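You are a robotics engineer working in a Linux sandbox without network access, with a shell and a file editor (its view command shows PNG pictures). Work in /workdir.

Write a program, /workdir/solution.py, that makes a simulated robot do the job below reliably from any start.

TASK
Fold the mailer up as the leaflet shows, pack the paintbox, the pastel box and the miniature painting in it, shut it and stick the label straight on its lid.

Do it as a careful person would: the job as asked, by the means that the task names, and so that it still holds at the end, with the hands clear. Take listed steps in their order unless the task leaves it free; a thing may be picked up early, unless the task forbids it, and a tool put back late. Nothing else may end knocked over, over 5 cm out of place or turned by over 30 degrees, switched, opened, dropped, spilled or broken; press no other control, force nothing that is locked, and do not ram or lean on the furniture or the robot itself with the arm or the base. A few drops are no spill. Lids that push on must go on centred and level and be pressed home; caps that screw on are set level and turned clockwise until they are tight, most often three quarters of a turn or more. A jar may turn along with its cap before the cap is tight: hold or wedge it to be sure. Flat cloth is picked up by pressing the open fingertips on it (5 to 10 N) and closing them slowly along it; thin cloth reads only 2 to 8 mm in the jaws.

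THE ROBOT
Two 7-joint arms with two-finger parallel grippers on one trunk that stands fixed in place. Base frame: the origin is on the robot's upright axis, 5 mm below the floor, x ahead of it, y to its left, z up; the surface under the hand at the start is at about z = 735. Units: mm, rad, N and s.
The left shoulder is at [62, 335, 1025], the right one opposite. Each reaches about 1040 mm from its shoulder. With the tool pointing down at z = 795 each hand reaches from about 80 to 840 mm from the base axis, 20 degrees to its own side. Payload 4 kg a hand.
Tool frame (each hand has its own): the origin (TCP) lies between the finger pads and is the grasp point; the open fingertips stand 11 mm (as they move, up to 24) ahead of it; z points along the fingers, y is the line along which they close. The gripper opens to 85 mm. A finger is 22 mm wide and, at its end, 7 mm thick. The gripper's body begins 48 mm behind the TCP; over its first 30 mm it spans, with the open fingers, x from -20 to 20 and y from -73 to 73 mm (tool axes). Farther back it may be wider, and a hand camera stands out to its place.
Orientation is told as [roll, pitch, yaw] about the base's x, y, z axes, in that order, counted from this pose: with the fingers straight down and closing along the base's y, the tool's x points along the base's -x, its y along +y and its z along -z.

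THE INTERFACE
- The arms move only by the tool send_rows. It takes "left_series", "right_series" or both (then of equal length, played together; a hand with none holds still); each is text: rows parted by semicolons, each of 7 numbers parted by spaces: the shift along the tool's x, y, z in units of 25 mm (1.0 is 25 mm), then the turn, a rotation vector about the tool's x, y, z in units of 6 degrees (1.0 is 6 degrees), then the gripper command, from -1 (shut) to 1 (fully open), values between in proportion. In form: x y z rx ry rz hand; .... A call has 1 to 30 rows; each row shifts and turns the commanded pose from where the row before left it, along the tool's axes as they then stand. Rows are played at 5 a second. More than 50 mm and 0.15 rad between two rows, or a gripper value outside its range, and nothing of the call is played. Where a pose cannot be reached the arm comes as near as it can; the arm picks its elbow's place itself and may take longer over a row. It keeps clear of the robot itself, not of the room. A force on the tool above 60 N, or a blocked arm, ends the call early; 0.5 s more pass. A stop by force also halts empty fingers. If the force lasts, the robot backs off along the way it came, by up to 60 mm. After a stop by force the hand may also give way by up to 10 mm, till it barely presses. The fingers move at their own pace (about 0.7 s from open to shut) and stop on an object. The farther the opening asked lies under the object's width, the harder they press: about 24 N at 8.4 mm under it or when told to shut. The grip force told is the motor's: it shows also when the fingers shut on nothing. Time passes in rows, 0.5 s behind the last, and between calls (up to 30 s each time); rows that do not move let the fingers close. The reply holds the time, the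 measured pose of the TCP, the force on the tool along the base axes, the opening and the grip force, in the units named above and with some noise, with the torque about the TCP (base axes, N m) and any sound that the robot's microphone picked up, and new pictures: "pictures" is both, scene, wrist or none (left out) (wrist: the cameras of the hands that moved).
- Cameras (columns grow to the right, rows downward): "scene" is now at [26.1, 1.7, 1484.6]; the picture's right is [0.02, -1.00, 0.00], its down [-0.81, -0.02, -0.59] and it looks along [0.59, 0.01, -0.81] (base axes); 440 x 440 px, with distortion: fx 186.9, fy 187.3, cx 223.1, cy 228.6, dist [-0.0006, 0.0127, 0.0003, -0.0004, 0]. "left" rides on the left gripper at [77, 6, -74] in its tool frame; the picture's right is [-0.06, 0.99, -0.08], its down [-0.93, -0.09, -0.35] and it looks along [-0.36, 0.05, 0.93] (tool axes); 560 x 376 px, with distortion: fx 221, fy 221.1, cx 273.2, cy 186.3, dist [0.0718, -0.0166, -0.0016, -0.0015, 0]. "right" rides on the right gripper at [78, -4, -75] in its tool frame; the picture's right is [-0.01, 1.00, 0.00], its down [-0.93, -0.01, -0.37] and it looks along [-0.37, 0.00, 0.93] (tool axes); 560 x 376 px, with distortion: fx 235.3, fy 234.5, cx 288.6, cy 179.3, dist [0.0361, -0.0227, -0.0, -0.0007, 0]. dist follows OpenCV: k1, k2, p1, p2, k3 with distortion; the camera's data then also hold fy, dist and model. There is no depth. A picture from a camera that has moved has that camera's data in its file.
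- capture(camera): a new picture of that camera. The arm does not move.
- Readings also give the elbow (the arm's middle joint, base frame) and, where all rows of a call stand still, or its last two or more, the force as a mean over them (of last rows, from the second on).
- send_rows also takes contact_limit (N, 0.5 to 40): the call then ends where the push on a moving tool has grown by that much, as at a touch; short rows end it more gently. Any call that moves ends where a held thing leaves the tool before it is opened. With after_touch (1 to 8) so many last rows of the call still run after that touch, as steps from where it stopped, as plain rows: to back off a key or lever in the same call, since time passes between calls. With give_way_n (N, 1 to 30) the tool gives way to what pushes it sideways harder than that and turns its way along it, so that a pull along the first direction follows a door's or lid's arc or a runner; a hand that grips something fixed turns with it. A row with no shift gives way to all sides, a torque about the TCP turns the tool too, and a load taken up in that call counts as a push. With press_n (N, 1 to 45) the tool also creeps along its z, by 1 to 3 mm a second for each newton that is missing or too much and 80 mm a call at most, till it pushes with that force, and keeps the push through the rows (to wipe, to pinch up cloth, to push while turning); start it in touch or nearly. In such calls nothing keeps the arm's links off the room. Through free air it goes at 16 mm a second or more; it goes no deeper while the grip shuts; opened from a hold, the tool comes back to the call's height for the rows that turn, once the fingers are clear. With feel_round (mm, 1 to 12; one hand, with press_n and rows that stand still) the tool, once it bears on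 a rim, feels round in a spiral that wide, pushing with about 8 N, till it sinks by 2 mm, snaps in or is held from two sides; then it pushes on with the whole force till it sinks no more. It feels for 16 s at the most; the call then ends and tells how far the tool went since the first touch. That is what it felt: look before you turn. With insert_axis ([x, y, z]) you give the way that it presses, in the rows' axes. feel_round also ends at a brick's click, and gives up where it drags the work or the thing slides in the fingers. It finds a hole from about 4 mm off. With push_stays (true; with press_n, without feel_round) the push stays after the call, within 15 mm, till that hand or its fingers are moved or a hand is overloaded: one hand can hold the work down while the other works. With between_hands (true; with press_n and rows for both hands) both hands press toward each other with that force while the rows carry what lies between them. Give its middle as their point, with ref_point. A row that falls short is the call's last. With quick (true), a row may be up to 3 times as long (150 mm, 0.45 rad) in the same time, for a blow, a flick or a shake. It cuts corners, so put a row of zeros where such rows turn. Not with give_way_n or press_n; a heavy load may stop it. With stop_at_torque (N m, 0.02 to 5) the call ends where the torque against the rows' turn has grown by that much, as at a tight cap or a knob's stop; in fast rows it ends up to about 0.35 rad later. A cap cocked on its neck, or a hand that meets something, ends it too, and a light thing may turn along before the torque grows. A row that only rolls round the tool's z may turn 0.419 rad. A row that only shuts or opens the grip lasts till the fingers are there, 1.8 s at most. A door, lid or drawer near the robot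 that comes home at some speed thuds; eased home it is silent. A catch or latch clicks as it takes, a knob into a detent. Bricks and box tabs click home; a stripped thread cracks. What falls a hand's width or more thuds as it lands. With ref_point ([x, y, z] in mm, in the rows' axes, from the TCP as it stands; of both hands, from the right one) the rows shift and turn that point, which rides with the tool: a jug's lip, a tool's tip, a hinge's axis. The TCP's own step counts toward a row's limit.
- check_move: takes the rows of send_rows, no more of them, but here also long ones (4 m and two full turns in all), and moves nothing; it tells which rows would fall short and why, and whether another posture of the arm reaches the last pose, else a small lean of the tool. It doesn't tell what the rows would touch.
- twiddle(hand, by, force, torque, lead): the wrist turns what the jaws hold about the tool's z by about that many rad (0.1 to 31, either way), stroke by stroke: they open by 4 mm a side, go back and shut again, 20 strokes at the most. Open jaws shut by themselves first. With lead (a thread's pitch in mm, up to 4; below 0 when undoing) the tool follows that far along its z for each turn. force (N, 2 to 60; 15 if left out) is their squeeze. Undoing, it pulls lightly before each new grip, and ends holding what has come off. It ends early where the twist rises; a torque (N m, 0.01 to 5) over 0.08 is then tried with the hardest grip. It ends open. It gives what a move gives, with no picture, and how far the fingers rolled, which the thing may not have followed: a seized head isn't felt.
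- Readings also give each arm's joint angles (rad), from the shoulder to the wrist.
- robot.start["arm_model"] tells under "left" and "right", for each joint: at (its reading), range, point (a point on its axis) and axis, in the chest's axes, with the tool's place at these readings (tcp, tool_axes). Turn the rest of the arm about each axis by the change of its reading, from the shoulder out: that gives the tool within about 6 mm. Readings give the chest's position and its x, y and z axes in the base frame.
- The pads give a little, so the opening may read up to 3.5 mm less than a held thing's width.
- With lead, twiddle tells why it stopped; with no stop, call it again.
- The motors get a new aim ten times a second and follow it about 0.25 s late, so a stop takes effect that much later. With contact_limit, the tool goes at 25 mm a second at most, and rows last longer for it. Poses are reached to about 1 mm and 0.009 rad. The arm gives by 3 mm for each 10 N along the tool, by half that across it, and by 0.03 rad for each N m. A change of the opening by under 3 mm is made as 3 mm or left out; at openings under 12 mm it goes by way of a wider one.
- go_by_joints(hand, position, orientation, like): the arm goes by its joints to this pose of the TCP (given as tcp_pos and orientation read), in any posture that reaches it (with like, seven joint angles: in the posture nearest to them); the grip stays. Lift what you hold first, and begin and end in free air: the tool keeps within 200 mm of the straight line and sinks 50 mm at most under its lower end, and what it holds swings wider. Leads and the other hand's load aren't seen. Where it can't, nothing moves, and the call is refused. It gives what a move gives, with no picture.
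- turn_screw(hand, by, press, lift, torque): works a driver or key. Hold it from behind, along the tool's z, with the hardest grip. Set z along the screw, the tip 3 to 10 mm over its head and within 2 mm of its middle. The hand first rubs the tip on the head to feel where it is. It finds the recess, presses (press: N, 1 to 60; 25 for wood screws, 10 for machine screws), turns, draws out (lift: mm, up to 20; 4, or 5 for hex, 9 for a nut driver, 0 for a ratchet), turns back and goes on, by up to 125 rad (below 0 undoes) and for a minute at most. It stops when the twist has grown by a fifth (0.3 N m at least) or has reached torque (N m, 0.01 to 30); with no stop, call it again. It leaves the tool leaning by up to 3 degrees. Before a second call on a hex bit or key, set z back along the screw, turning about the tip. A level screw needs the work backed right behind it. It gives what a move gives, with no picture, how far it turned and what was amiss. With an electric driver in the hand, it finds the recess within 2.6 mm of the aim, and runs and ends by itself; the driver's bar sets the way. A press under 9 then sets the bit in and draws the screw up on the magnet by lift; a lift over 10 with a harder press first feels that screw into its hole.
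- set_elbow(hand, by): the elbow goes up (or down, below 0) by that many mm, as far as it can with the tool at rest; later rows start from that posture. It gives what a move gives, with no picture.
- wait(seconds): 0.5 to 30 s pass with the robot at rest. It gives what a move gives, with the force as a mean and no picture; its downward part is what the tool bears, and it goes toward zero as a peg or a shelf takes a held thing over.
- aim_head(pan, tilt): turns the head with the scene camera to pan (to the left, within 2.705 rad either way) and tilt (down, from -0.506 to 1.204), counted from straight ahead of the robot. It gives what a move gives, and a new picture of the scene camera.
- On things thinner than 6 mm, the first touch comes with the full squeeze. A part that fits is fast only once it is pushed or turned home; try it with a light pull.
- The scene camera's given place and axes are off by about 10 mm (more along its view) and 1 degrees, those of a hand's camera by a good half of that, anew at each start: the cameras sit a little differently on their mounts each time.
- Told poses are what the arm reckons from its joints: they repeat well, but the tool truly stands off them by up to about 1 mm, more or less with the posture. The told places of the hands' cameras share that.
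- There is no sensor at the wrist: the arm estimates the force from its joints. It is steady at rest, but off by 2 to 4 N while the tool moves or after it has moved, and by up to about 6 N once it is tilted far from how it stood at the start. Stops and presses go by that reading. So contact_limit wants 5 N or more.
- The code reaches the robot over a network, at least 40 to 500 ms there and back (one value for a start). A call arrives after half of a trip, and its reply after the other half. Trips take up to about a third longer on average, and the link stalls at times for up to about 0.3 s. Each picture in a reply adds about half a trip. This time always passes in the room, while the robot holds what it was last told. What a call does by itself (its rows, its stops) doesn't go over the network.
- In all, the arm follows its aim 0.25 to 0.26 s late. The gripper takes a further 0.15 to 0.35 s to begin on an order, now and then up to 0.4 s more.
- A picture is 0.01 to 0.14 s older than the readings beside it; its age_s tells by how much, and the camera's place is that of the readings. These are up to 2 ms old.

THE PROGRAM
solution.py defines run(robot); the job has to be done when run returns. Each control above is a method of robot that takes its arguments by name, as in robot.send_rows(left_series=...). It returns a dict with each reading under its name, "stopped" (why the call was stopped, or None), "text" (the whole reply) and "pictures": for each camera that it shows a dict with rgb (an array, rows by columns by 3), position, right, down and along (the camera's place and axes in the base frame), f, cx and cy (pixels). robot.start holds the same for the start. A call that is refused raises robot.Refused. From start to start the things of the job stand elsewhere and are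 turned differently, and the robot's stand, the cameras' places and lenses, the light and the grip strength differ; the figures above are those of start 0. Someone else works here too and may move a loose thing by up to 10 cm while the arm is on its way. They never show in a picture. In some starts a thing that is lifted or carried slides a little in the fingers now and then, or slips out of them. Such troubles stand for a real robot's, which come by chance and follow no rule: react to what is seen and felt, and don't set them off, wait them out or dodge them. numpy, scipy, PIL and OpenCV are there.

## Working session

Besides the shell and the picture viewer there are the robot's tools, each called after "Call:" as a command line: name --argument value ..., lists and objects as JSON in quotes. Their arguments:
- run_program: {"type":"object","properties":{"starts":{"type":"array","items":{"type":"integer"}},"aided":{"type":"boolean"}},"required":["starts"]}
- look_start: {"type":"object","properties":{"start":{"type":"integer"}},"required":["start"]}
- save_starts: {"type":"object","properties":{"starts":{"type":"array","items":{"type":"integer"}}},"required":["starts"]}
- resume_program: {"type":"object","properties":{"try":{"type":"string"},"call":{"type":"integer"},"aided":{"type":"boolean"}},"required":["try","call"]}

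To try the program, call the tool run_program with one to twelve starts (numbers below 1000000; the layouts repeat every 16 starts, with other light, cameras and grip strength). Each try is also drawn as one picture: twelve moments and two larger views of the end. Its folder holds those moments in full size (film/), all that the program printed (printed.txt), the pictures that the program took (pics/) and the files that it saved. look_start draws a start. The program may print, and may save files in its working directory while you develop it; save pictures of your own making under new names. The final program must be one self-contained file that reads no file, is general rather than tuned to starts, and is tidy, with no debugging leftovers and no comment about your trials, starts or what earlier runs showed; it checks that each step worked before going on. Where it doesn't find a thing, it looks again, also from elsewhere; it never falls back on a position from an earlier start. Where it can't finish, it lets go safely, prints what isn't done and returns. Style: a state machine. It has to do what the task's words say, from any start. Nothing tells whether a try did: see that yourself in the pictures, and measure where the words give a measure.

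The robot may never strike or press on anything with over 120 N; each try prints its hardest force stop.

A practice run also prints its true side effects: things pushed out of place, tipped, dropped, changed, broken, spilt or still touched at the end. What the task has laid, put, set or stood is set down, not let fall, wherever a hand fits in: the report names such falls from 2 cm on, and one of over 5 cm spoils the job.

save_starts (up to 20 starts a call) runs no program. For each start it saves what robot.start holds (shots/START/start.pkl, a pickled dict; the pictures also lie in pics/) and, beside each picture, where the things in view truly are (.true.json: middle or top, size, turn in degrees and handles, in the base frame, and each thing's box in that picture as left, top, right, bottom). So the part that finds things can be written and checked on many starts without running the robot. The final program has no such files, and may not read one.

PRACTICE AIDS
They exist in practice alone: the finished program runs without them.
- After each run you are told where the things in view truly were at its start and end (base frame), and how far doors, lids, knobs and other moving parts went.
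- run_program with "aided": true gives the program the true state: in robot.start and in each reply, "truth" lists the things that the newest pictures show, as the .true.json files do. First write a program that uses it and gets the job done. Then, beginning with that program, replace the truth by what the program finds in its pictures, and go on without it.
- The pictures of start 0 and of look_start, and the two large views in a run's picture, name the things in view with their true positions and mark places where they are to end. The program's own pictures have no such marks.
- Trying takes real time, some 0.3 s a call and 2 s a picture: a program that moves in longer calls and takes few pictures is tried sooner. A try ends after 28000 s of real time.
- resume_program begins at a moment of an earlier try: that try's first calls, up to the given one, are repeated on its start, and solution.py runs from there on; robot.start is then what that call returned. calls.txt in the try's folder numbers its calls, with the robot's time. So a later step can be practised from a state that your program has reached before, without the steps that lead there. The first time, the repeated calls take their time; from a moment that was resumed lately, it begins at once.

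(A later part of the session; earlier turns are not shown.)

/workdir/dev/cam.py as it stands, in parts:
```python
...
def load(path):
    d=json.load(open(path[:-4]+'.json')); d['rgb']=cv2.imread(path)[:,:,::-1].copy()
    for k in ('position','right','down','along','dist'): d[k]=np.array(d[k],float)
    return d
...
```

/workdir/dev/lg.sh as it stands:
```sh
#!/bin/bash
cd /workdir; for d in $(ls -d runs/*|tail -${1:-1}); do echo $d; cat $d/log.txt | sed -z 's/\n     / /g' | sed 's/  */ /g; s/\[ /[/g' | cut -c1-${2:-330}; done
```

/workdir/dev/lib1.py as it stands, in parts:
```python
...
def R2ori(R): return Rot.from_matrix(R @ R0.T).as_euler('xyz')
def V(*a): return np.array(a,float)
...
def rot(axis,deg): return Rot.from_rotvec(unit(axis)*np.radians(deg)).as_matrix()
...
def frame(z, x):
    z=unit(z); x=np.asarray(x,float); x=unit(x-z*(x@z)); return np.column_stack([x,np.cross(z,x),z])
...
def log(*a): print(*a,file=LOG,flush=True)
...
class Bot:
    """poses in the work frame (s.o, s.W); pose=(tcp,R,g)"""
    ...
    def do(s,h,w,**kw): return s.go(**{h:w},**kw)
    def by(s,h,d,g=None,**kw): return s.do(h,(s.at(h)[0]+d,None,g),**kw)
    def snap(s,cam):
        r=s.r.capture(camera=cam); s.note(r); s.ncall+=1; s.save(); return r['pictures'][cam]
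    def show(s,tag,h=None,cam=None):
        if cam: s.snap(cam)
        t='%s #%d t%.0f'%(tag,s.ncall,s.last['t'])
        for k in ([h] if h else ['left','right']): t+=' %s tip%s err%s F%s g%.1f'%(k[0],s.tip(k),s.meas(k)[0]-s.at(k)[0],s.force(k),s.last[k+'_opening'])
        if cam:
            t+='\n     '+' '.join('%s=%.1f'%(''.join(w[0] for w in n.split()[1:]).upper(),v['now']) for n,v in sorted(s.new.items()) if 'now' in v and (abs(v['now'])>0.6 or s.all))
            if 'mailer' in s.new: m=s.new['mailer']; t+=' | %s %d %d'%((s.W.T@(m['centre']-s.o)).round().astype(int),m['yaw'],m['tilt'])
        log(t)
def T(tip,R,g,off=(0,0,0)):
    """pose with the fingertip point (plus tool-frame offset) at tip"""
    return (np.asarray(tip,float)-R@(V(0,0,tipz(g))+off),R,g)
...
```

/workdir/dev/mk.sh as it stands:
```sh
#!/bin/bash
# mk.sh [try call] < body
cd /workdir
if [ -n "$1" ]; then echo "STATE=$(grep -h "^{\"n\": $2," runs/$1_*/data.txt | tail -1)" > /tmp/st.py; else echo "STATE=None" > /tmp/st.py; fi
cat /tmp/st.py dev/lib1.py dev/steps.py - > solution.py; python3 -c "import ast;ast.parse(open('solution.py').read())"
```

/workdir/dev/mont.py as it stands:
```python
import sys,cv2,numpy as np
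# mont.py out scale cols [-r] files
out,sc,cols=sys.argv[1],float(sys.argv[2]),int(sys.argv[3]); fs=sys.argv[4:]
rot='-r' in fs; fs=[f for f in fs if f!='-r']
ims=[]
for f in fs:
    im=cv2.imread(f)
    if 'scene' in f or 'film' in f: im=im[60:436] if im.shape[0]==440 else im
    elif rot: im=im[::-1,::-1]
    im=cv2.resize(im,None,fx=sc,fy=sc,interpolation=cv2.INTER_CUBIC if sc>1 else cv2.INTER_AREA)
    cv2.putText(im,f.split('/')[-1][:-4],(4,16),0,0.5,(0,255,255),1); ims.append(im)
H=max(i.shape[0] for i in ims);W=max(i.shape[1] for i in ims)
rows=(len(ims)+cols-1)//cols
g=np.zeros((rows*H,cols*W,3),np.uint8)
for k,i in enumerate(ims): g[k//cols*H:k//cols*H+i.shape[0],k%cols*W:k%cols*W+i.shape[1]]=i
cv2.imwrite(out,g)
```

View /workdir/runs/051_start15/film.png

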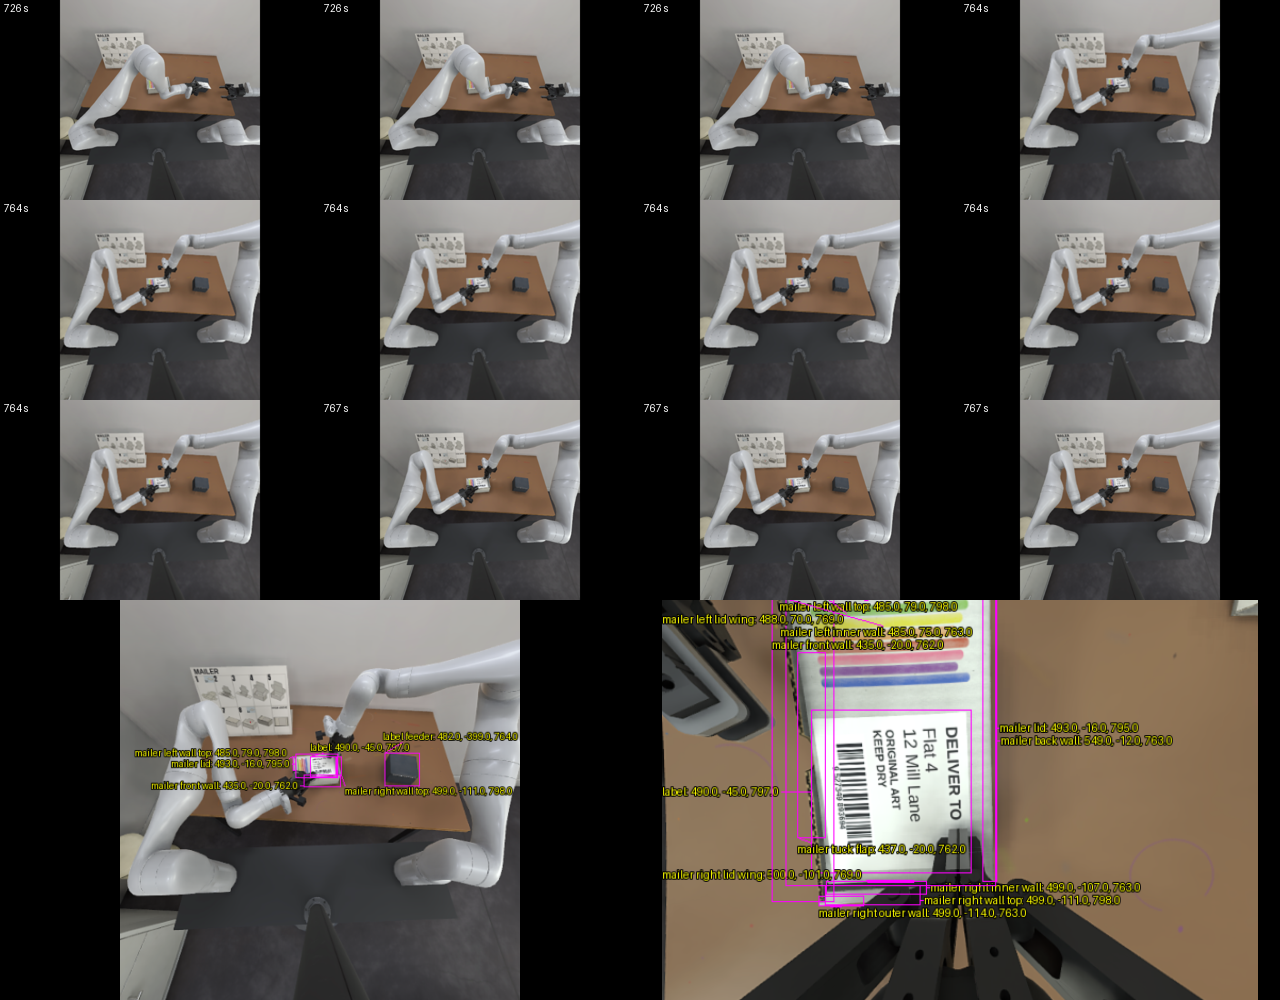

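```bash
cd /workdir
python3 - <<'E'
import json,glob,pickle
for n in range(16):
    seen={}
    for f in glob.glob(f'/workdir/shots/{n}/pics/*.true.json'):
        for t in json.load(open(f))['things']: seen[t['name']]=t
    s=pickle.load(open(f'/workdir/shots/{n}/start.pkl','rb'))
    print(n,' '.join('%s%s/%d'%(k[:5],[int(x) for x in v['centre'][:2]],v['yaw']) for k,v in sorted(seen.items()) if 'size' in v and 'centre' in v and k!='label feeder'), [int(x) for x in s['left_tcp_pos']],[int(x) for x in s['right_tcp_pos']])
print(s.keys()); print({k:(v if k!='rgb' else v.shape) for k,v in s['pictures']['left'].items()})
E
```

```text
0 label[511, -239]/-100 maile[557, 91]/-127 minia[462, 380]/172 paint[356, 318]/103 paste[559, 418]/17 [482, 402, 1045] [458, -39, 989]
1 label[379, -497]/-107 maile[604, -268]/83 minia[460, 154]/58 paint[571, 197]/-72 paste[598, 55]/107 [531, 111, 1025] [457, -292, 1045]
2 label[476, -143]/-75 maile[590, 252]/-180 minia[398, 388]/-76 paint[557, 462]/157 paste[395, 534]/-127 [439, 472, 1070] [372, 50, 992]
3 label[653, -235]/-75 maile[561, 174]/-163 minia[598, 377]/-157 paint[544, 476]/152 paste[413, 433]/105 [484, 473, 1000] [376, -7, 1016]
4 label[600, -216]/-78 leafl[791, 553]/-78 maile[439, 205]/-91 minia[306, 395]/142 paint[556, 453]/136 paste[394, 545]/140 [485, 574, 989] [370, 66, 1040]
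5 label[305, -342]/-97 leafl[791, 429]/-88 maile[535, 22]/-95 minia[442, 503]/52 paint[368, 270]/91 paste[536, 298]/-179 [506, 417, 992] [447, -108, 1034]
6 label[312, -288]/-116 maile[544, -17]/30 minia[631, 293]/-132 paint[325, 456]/131 paste[488, 319]/54 [452, 302, 1053] [522, -148, 999]
7 label[409, -492]/-88 maile[411, -88]/-134 minia[624, 126]/-55 paint[462, 171]/9 paste[421, 272]/104 [517, 167, 1013] [422, -181, 1068]
8 label[569, -365]/-92 maile[593, -53]/77 minia[400, 242]/-96 paint[591, 326]/116 paste[499, 313]/12 [501, 210, 1053] [499, -214, 1060]
9 label[471, -498]/-88 maile[438, -150]/-93 minia[696, 71]/165 paint[631, 302]/-5 paste[715, 213]/-106 [515, 170, 998] [483, -247, 1037]
10 label[702, -356]/-75 maile[509, -21]/-126 minia[427, 216]/166 paint[496, 319]/173 paste[610, 398]/58 [482, 345, 1035] [528, -127, 994]
11 label[259, -492]/-109 maile[428, -232]/30 minia[436, 155]/-22 paint[681, 187]/-80 paste[644, 45]/-7 [447, 109, 1040] [460, -288, 1076]
12 label[497, -370]/-59 maile[565, -97]/19 minia[520, 314]/-115 paint[393, 423]/73 paste[631, 289]/127 [520, 348, 965] [517, -165, 970]
13 label[646, -337]/-49 leafl[825, 358]/-90 maile[481, -44]/-90 minia[665, 156]/-76 paint[386, 335]/157 paste[543, 290]/163 [581, 381, 978] [502, -208, 1029]
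14 label[488, -299]/-98 maile[499, 38]/-89 minia[419, 342]/105 paint[554, 481]/165 paste[639, 267]/90 [451, 301, 1064] [456, -54, 969]
15 label[447, -392]/-101 leafl[837, 313]/-89 maile[397, -26]/-89 minia[643, 422]/37 paint[585, 221]/-107 paste[474, 366]/-70 [548, 303, 988] [455, -66, 1071]
dict_keys(['stopped', 'text', 't', 'left_tcp_pos', 'left_orientation', 'left_force', 'left_wrist_torque', 'left_opening', 'left_gripper_force', 'left_joint angles', 'left_elbow', 'right_tcp_pos', 'right_orientation', 'right_force', 'right_wrist_torque', 'right_opening', 'right_gripper_force', 'right_joint angles', 'right_elbow', 'chest position', 'chest axes', 'head pan, tilt', 'pictures', 'arm_model'])
{'position': array([ 473.8,  306.2, 1064.4]), 'right': array([-0.0487,  0.9964, -0.0691]), 'down': array([0.8772, 0.0758, 0.474 ]), 'along': array([ 0.4776, -0.0376, -0.8778]), 'f': 219.1, 'cx': 285.1, 'cy': 186.9, 'fy': 219.6, 'dist': array([ 0.0928, -0.0367, -0.0002, -0.0023,  0.    ]), 'model': 'radial', 'age_s': 0.035, 'rgb': (376, 560, 3)}
```

View /workdir/pics/a.png

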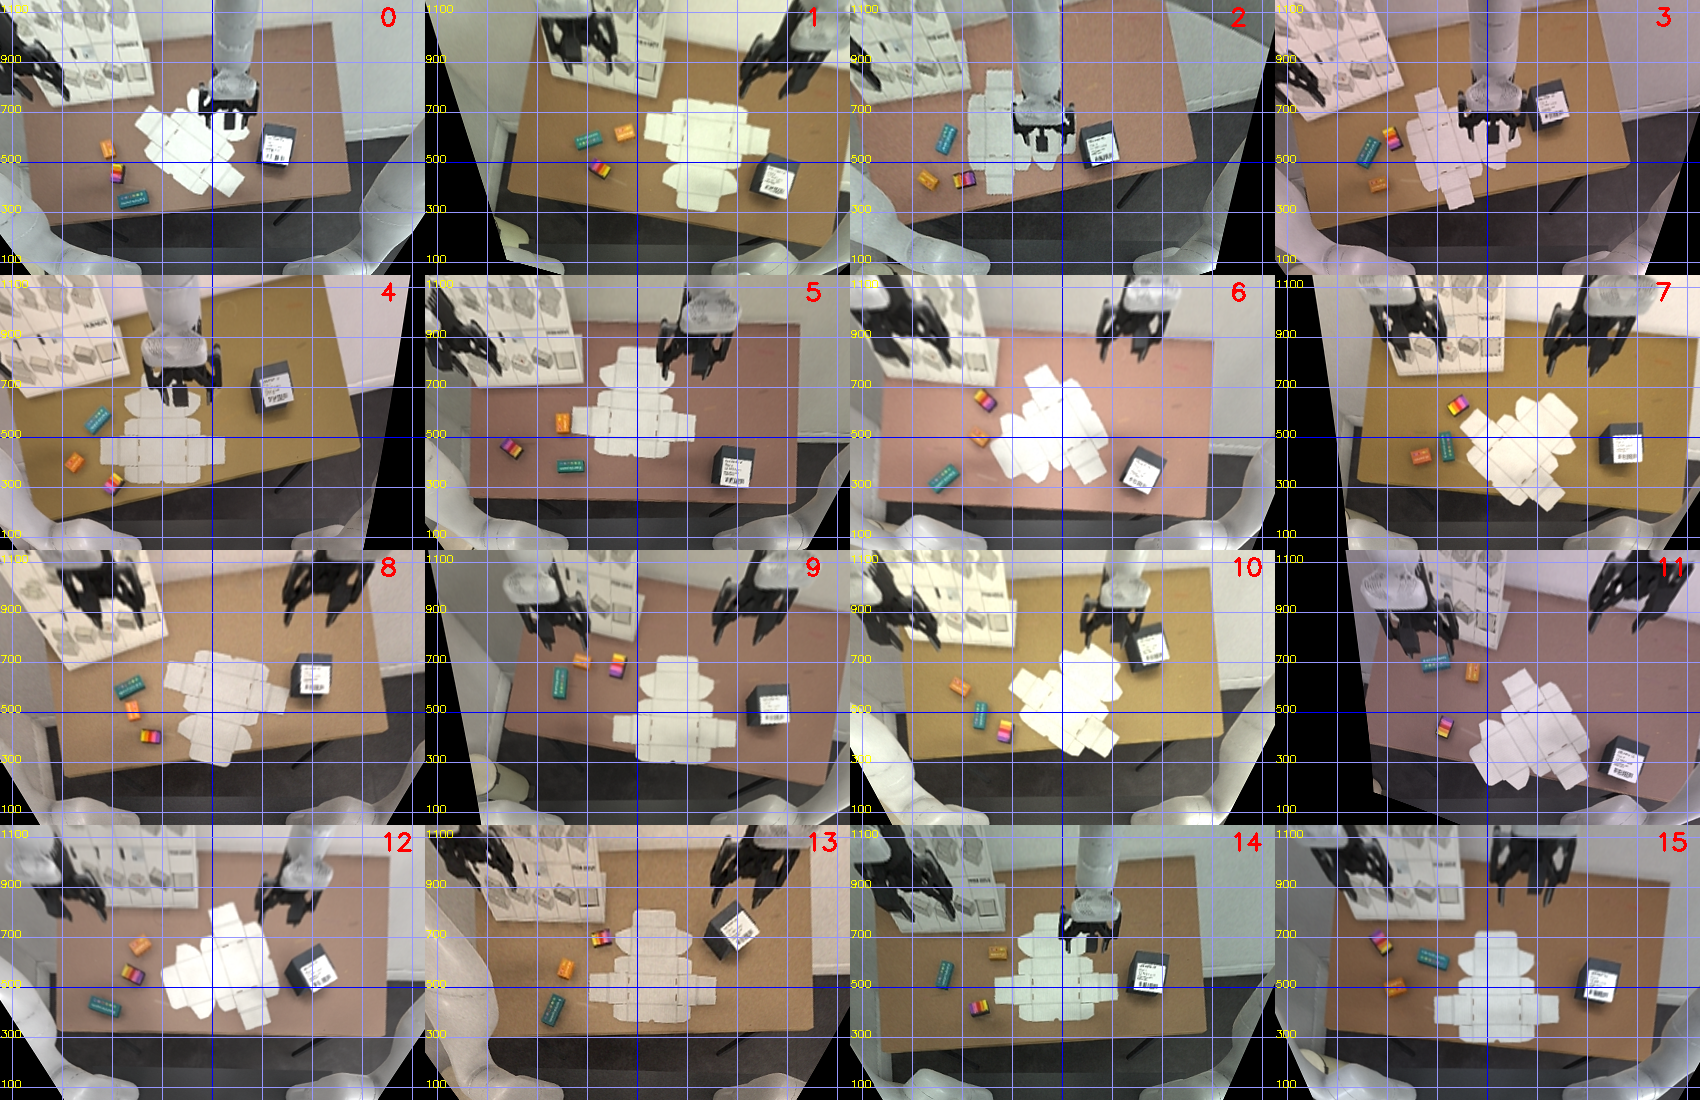

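View /workdir/pics/all_scene.png

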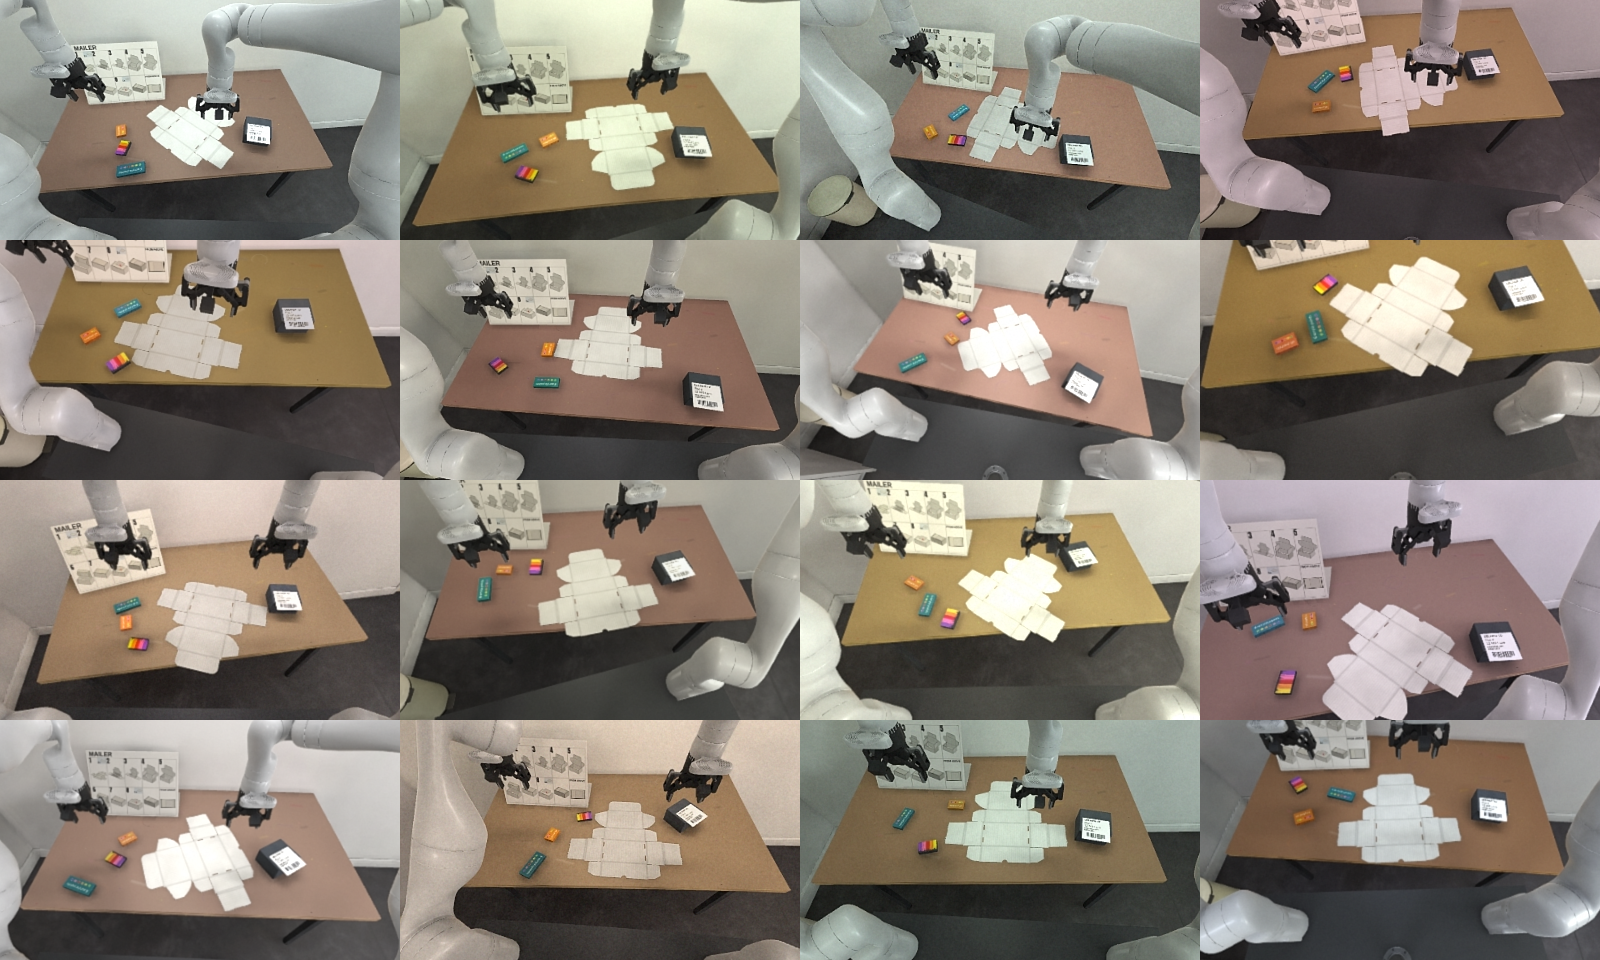

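```bash
cd /workdir; dev/mk.sh 032 119 <<'E'
def run(robot):
    b=Bot(robot); b.all=True
    b.by('left',V(0,0,30),step=15); b.by('left',V(-150,-60,150)); b.by('right',V(30,0,120))
    for p,R in ((V(230,-60,110),rot(Z,-20)@rot(Y,30)@frame(-Z,-X)),(V(150,-60,150),rot(Z,-30)@rot(Y,0)@frame(-Z,-X)),(V(30,-170,150),rot(X,5)@frame(-Z,Y))):
        b.do('right',T(p,R,85),settle=2); b.show('v','right','right')
    b.do('right',T(V(300,-100,200),frame(-Z,-X),85)); b.snap('scene')
    import time
    for h in ('right',):
        p,R,g=b.cmd[h]; q=np.array(b.last[h+'_joint angles']); log(q.round(2).tolist())
        for like in (q+V(-.5,.2,-.5,0,.5,0,0),V(q[0],q[1],q[2],q[3],q[4]-np.pi*np.sign(q[4]),-q[5],q[6]-np.pi*np.sign(q[6]))):
            try:
                r=robot.go_by_joints(hand=h,position=p.tolist(),orientation=R2ori(R).tolist(),like=like.tolist()); log(like.round(2).tolist(),r['text'])
            except robot.Refused as e: log('refused',e)
    r=robot.aim_head(pan=0,tilt=1.2); log(r['text'])
E
```

```text
(no output)
```

Call:
resume_program --try "032_start15" --call 119 --aided true

```text
start 15: the program ran to its end; ended at 264 s after 14 calls; force stops 0; side effects: none; picture: runs/052_start15/film.png
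truly, at the start (base frame, mm): mailer middle [397.0, -26.0, 728.0], turned -89.0 degrees; paintbox middle [585.0, 221.0, 734.0], turned -107.0 degrees; mailer inside top [401.0, -26.0, 729.0], turned -89.0 degrees; pastel box middle [474.0, 366.0, 734.0], turned -70.0 degrees; miniature painting middle [643.0, 422.0, 735.0], turned 37.0 degrees; label middle [447.0, -392.0, 801.0], turned -101.0 degrees; mailer left inner wall middle [394.0, 183.0, 728.0], turned to 0.0 degrees (shut 90.0, open 0.0); leaflet middle [837.0, 313.0, 859.0], turned -89.0 degrees; mailer left lid wing middle [579.0, 90.0, 728.0], turned to 0.0 degrees (shut 90.0, open 0.0); mailer left back ear middle [486.0, 96.0, 728.0], turned to 0.0 degrees (shut 90.0, open 0.0); mailer left wall top middle [394.0, 146.0, 728.0], turned to 0.0 degrees (shut 90.0, open 0.0); mailer back wall middle [490.0, -25.0, 728.0], turned to -0.0 degrees (shut 90.0, open 0.0); mailer right back ear middle [490.0, -145.0, 728.0], turned to 0.0 degrees (shut 90.0, open 0.0); mailer right outer wall middle [399.0, -160.0, 728.0], turned to -0.0 degrees (shut 90.0, open 0.0); mailer left outer wall middle [395.0, 107.0, 728.0], turned to -0.0 degrees (shut 90.0, open 0.0); mailer lid middle [581.0, -23.0, 728.0], turned to -0.0 degrees (shut 90.0, open 0.0)
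truly, at the end (base frame, mm): mailer middle [467.0, -15.0, 728.0], turned -85.0 degrees; paintbox middle [585.0, 221.0, 734.0], turned -107.0 degrees; mailer inside top [471.0, -15.0, 729.0], turned -85.0 degrees; pastel box middle [474.0, 366.0, 734.0], turned -70.0 degrees; miniature painting middle [643.0, 422.0, 735.0], turned 37.0 degrees; label middle [447.0, -392.0, 801.0], turned -101.0 degrees; mailer left front ear middle [391.0, 99.0, 761.0], turned to -10.4 degrees (shut 90.0, open 0.0); mailer left lid wing middle [536.0, 104.0, 852.0], turned to 0.0 degrees (shut 90.0, open 0.0); mailer left inner wall middle [450.0, 194.0, 728.0], turned to 0.3 degrees (shut 90.0, open 0.0); mailer left wall top middle [453.0, 156.0, 728.0], turned to 0.0 degrees (shut 90.0, open 0.0); mailer left outer wall middle [456.0, 118.0, 728.0], turned to 0.0 degrees (shut 90.0, open 0.0); label feeder middle [482.0, -399.0, 764.0], turned -101.0 degrees; mailer left back ear middle [524.0, 110.0, 760.0], turned to -8.4 degrees (shut 90.0, open 0.0); mailer front wall middle [405.0, -20.0, 762.0], turned to 82.9 degrees (shut 90.0, open 0.0); mailer right inner wall middle [483.0, -224.0, 728.0], turned to -0.0 degrees (shut 90.0, open 0.0); mailer lid middle [545.0, -9.0, 852.0], turned to 1.0 degrees (shut 90.0, open 0.0)
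truly, parts that move: mailer left inner wall turns from 90 (shut) to 0 (open) degrees: 0 at the start, 0 to 0.3 on the way, 0.3 at the end; mailer left lid wing turns from 90 (shut) to 0 (open) degrees: 0 at the start, 0 to 0 on the way, 0 at the end; mailer left back ear turns from 90 (shut) to 0 (open) degrees: 0 at the start, -22 to 0 on the way, -8.4 at the end; mailer left wall top turns from 90 (shut) to 0 (open) degrees: 0 at the start, -0.2 to 0.1 on the way, 0 at the end; mailer back wall turns from 90 (shut) to 0 (open) degrees: -0 at the start, -0 to 145.8 on the way, 79.9 at the end; mailer right back ear turns from 90 (shut) to 0 (open) degrees: 0 at the start, -22 to 149.6 on the way, 88.9 at the end; mailer right outer wall turns from 90 (shut) to 0 (open) degrees: -0 at the start, -0 to 0.3 on the way, 0 at the end; mailer left outer wall turns from 90 (shut) to 0 (open) degrees: -0 at the start, -0 to 1.2 on the way, 0 at the end
```

```bash
cd /workdir; dev/lg.sh 1 260 | grep -v "^left_\|^chest"; python3 dev/mont.py pics/b.png 1.4 2 $(ls runs/052*/pics/*right.png | tail -3) $(ls runs/052*/pics/*scene.png | tail -1)
```

```text
runs/052_start15
v #124 t241 r tip[232.3 -59.7 109. ] err[2.3 0.4 -1.1] F[-0.4 0.9 -0.3] g85.1 LFE=-10.4 LIW=0.3 LLW=0.0 RBE=88.9 RFE=90.4 RIW=-0.0 RLW=0.0 ROW=0.0 RWT=0.0 | [-3 -4 2] -85 0
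v #126 t243 r tip[152. -60.2 149.1] err[2.1 -0.2 -1. ] F[-0.2 1.3 -0. ] g85.1 FW=82.9 LFE=-10.4 LIW=0.3 LLW=0.0 RBE=88.9 RFE=90.4 RIW=-0.0 RLW=0.0 ROW=0.0 RWT=0.0 | [-3 -4 2] -85 0
v #128 t246 r tip[31.9 -170.3 149.3] err[1.9 -0.3 -0.7] F[-1. 2.4 0.2] g85.1 FW=82.9 LBE=-8.4 LFE=-10.4 LIW=0.3 LLW=0.0 LOW=0.0 LWT=0.0 L=1.0 RBE=88.9 RFE=90.4 | [-3 -4 2] -85 0
[-0.9, 0.48, -1.24, 2.0, 0.52, 1.05, 1.06]
[-1.4, 0.68, -1.74, 2.0, 1.02, 1.05, 1.06] t: 251.6
right_tcp_pos: [392.5, -324.5, 936.7]
right_orientation: [-0.005, 0.002, -1.499]
right_force: [0.6, 0.7, 0.7]
right_wrist_torque: [-0.03, -0.03, -0.09]
right_opening: 85.1
right_gripper_force: 0.0
right_joint angles: [-0.948, 0.635, -1.447, 1.993, 0.689, 1.164, 0.853]
right_elbow: [193.8, -535.0, 1367.1]
head pan, tilt: [-0.04, 1.096]
[-0.9, 0.48, -1.24, 2.0, -2.62, -1.05, -2.08] t: 262.3
right_tcp_pos: [393.0, -324.9, 937.0]
right_orientation: [0.005, -0.002, -1.503]
right_force: [0.8, 0.0, -0.6]
right_wrist_torque: [0.05, 0.12, 0.03]
right_opening: 85.1
right_gripper_force: 0.0
right_joint angles: [-0.878, 0.442, -1.196, 2.004, -2.655, -1.019, -2.053]
right_elbow: [164.0, -470.0, 1408.1]
head pan, tilt: [-0.04, 1.096]
t: 263.6
right_tcp_pos: [393.0, -324.8, 937.1]
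right_orientation: [0.005, -0.002, -1.501]
right_force: [0.8, 0.0, -0.6]
right_wrist_torque: [0.04, 0.13, 0.03]
right_opening: 85.1
right_gripper_force: 0.1
right_joint angles: [-0.878, 0.442, -1.196, 2.004, -2.655, -1.019, -2.053]
right_elbow: [164.0, -470.0, 1408.1]
head pan, tilt: [0.0, 1.199]
```

View /workdir/pics/b.png

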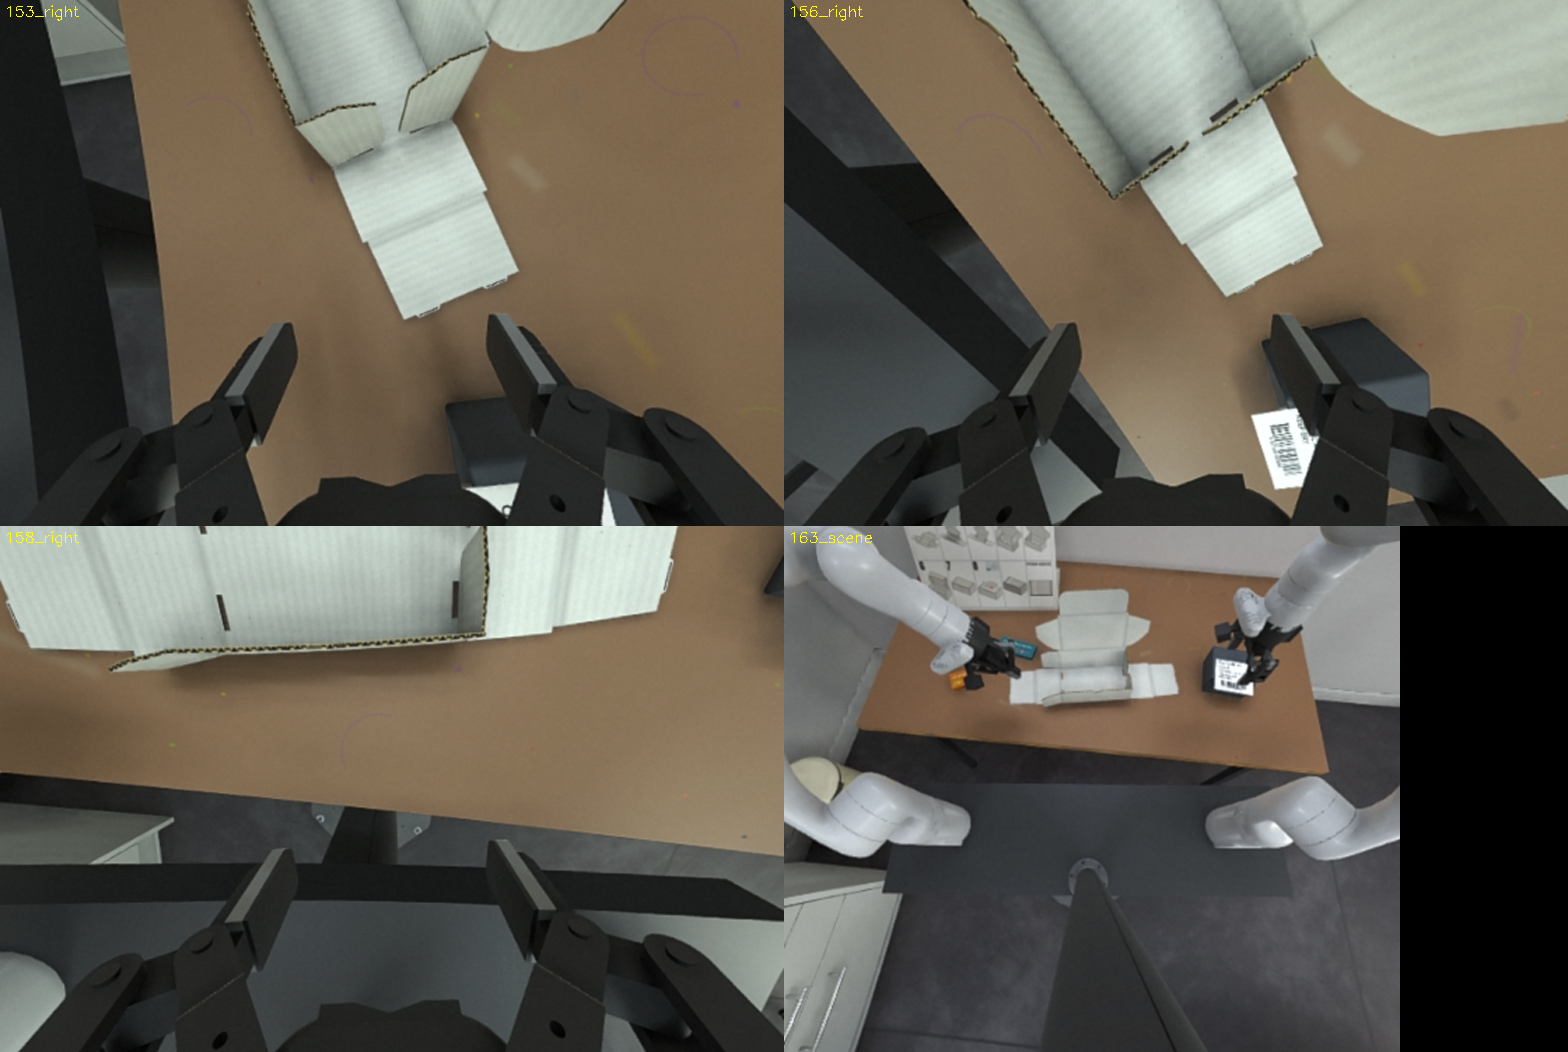

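Call:
save_starts --starts '[16,17,18,19,20,21,22,23,24,25,26,27,28,29,30,31,32,33,34,35]'

```text
shots/16: start.pkl, pics/000_scene.true.json, pics/000_right.true.json, pics/000_left.true.json
shots/17: start.pkl, pics/000_scene.true.json, pics/000_right.true.json, pics/000_left.true.json
shots/18: start.pkl, pics/000_scene.true.json, pics/000_right.true.json, pics/000_left.true.json
shots/19: start.pkl, pics/000_scene.true.json, pics/000_right.true.json, pics/000_left.true.json
shots/20: start.pkl, pics/000_scene.true.json, pics/000_right.true.json, pics/000_left.true.json
shots/21: start.pkl, pics/000_scene.true.json, pics/000_right.true.json, pics/000_left.true.json
shots/22: start.pkl, pics/000_scene.true.json, pics/000_right.true.json, pics/000_left.true.json
shots/23: start.pkl, pics/000_scene.true.json, pics/000_right.true.json, pics/000_left.true.json
shots/24: start.pkl, pics/000_scene.true.json, pics/000_right.true.json, pics/000_left.true.json
shots/25: start.pkl, pics/000_scene.true.json, pics/000_right.true.json, pics/000_left.true.json
shots/26: start.pkl, pics/000_scene.true.json, pics/000_right.true.json, pics/000_left.true.json
shots/27: start.pkl, pics/000_scene.true.json, pics/000_right.true.json, pics/000_left.true.json
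shots/28: start.pkl, pics/000_scene.true.json, pics/000_right.true.json, pics/000_left.true.json
shots/29: start.pkl, pics/000_scene.true.json, pics/000_right.true.json, pics/000_left.true.json
shots/30: start.pkl, pics/000_scene.true.json, pics/000_right.true.json, pics/000_left.true.json
shots/31: start.pkl, pics/000_scene.true.json, pics/000_right.true.json, pics/000_left.true.json
shots/32: start.pkl, pics/000_scene.true.json, pics/000_right.true.json, pics/000_left.true.json
shots/33: start.pkl, pics/000_scene.true.json, pics/000_right.true.json, pics/000_left.true.json
shots/34: start.pkl, pics/000_scene.true.json, pics/000_right.true.json, pics/000_left.true.json
shots/35: start.pkl, pics/000_scene.true.json, pics/000_right.true.json, pics/000_left.true.json
```

Call:
save_starts --starts '[36,37,38,39,40,41,42,43,44,45,46,47,48,49,50,51,52,53,54,55]'

```text
shots/36: start.pkl, pics/000_scene.true.json, pics/000_right.true.json, pics/000_left.true.json
shots/37: start.pkl, pics/000_scene.true.json, pics/000_right.true.json, pics/000_left.true.json
shots/38: start.pkl, pics/000_scene.true.json, pics/000_right.true.json, pics/000_left.true.json
shots/39: start.pkl, pics/000_scene.true.json, pics/000_right.true.json, pics/000_left.true.json
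shots/40: start.pkl, pics/000_scene.true.json, pics/000_right.true.json, pics/000_left.true.json
shots/41: start.pkl, pics/000_scene.true.json, pics/000_right.true.json, pics/000_left.true.json
shots/42: start.pkl, pics/000_scene.true.json, pics/000_right.true.json, pics/000_left.true.json
shots/43: start.pkl, pics/000_scene.true.json, pics/000_right.true.json, pics/000_left.true.json
shots/44: start.pkl, pics/000_scene.true.json, pics/000_right.true.json, pics/000_left.true.json
shots/45: start.pkl, pics/000_scene.true.json, pics/000_right.true.json, pics/000_left.true.json
shots/46: start.pkl, pics/000_scene.true.json, pics/000_right.true.json, pics/000_left.true.json
shots/47: start.pkl, pics/000_scene.true.json, pics/000_right.true.json, pics/000_left.true.json
shots/48: start.pkl, pics/000_scene.true.json, pics/000_right.true.json, pics/000_left.true.json
shots/49: start.pkl, pics/000_scene.true.json, pics/000_right.true.json, pics/000_left.true.json
shots/50: start.pkl, pics/000_scene.true.json, pics/000_right.true.json, pics/000_left.true.json
shots/51: start.pkl, pics/000_scene.true.json, pics/000_right.true.json, pics/000_left.true.json
shots/52: start.pkl, pics/000_scene.true.json, pics/000_right.true.json, pics/000_left.true.json
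shots/53: start.pkl, pics/000_scene.true.json, pics/000_right.true.json, pics/000_left.true.json
shots/54: start.pkl, pics/000_scene.true.json, pics/000_right.true.json, pics/000_left.true.json
shots/55: start.pkl, pics/000_scene.true.json, pics/000_right.true.json, pics/000_left.true.json
```

```bash
cd /workdir; python3 - <<'E'
import json,glob,pickle
for n in sorted(range(56),key=lambda n:(n%16,n)):
    seen={}
    for f in glob.glob(f'/workdir/shots/{n}/pics/*.true.json'):
        for t in json.load(open(f))['things']: seen[t['name']]=t
    if n%16<5: print(n,' '.join('%s%s/%d%s'%(k[:5],[int(x) for x in v['centre'][:2]],v['yaw'],[int(x) for x in v['size']] if k[:3] in('pai','pas','min') else '') for k,v in sorted(seen.items()) if 'size' in v and 'centre' in v and k not in('label feeder','leaflet')))
    odd=[(k,v['size'],v['tilt']) for k,v in seen.items() if v.get('tilt') or (k=='mailer' and v['size']!=[196,115,3]) or (k=='label' and v['size']!=[100,95,0])or (k=='label feeder' and v['size']!=[120,118,75]) or not k.startswith(('mailer','label','leaflet','paint','pastel','minia'))]
    if odd: print('ODD',n,odd)
E
```

```text
0 label[511, -239]/-100 maile[557, 91]/-127 minia[462, 380]/172[72, 48, 15] paint[356, 318]/103[118, 49, 17] paste[559, 418]/17[65, 45, 16]
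16 label[511, -239]/-100 maile[557, 91]/-127 minia[462, 380]/172[72, 48, 15] paint[356, 318]/103[118, 49, 17] paste[559, 418]/17[65, 45, 16]
32 label[511, -239]/-100 maile[557, 91]/-127 minia[462, 380]/172[72, 48, 15] paint[356, 318]/103[118, 49, 17] paste[559, 418]/17[65, 45, 16]
48 label[511, -239]/-100 maile[557, 91]/-127 minia[462, 380]/172[72, 48, 15] paint[356, 318]/103[118, 49, 17] paste[558, 418]/17[65, 45, 16]
1 label[379, -497]/-107 maile[604, -268]/83 minia[460, 154]/58[74, 50, 15] paint[571, 197]/-72[102, 43, 16] paste[598, 55]/107[71, 49, 16]
17 label[379, -497]/-107 maile[604, -268]/83 minia[460, 154]/58[74, 50, 15] paint[571, 197]/-72[102, 43, 16] paste[598, 55]/107[71, 49, 16]
33 label[379, -497]/-107 maile[604, -268]/83 minia[460, 154]/58[74, 50, 15] paint[571, 197]/-72[102, 43, 16] paste[598, 55]/107[71, 49, 16]
49 label[379, -497]/-107 maile[604, -267]/83 minia[460, 154]/58[74, 50, 15] paint[571, 198]/-72[102, 43, 16] paste[598, 55]/107[71, 49, 16]
2 label[476, -143]/-75 maile[590, 252]/-180 minia[398, 388]/-76[79, 53, 17] paint[557, 462]/157[109, 46, 15] paste[395, 534]/-127[70, 48, 17]
18 label[476, -143]/-75 maile[590, 252]/-180 minia[398, 388]/-76[79, 53, 17] paint[557, 462]/157[109, 46, 15] paste[395, 534]/-127[70, 48, 17]
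34 label[476, -143]/-75 maile[590, 252]/-180 minia[398, 388]/-76[79, 53, 17] paint[557, 462]/157[109, 46, 15] paste[395, 534]/-127[70, 48, 17]
50 label[476, -143]/-75 maile[590, 252]/-180 minia[398, 388]/-76[79, 53, 17] paint[557, 462]/157[109, 46, 15] paste[395, 534]/-127[70, 48, 17]
3 label[653, -235]/-75 maile[561, 174]/-163 minia[598, 377]/-157[80, 54, 15] paint[544, 476]/152[118, 49, 15] paste[413, 433]/105[68, 47, 17]
19 label[653, -235]/-75 maile[561, 174]/-163 minia[598, 377]/-157[80, 54, 15] paint[544, 476]/152[118, 49, 15] paste[413, 433]/105[68, 47, 17]
35 label[653, -235]/-75 maile[561, 174]/-163 minia[598, 377]/-157[80, 54, 15] paint[544, 476]/152[118, 49, 15] paste[413, 433]/105[68, 47, 17]
51 label[653, -235]/-75 maile[561, 174]/-163 minia[598, 377]/-157[80, 54, 15] paint[544, 476]/152[118, 49, 15] paste[413, 433]/105[68, 47, 17]
4 label[600, -216]/-78 maile[439, 205]/-91 minia[306, 395]/142[75, 50, 15] paint[556, 453]/136[106, 44, 16] paste[394, 545]/140[65, 45, 16]
20 label[600, -216]/-78 maile[439, 205]/-91 minia[306, 395]/142[75, 50, 15] paint[557, 453]/136[106, 44, 16] paste[394, 545]/140[65, 45, 16]
36 label[600, -216]/-78 maile[439, 205]/-91 minia[306, 395]/142[75, 50, 15] paint[556, 453]/136[106, 44, 16] paste[394, 545]/140[65, 45, 16]
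52 label[600, -216]/-78 maile[439, 205]/-91 minia[306, 395]/142[75, 50, 15] paint[556, 453]/136[106, 44, 16] paste[394, 545]/140[65, 45, 16]
```

```bash
cd /workdir; python3 - <<'E'
import cv2,numpy as np
ims=[cv2.resize(cv2.imread(f'shots/{n}/pics/000_scene.png')[50:310,20:420],None,fx=.5,fy=.5,interpolation=cv2.INTER_AREA) for n in range(56)]
a=np.vstack([np.hstack(ims[k:k+8]) for k in range(0,56,8)])
cv2.imwrite('pics/b.png',a)
E
python3 dev/mont.py pics/c.png 0.7 4 $(for n in 16 17 18 19 20 22 23 26 27 38 42 46; do echo shots/$n/pics/000_left.png; done)
```

```text
(no output)
```

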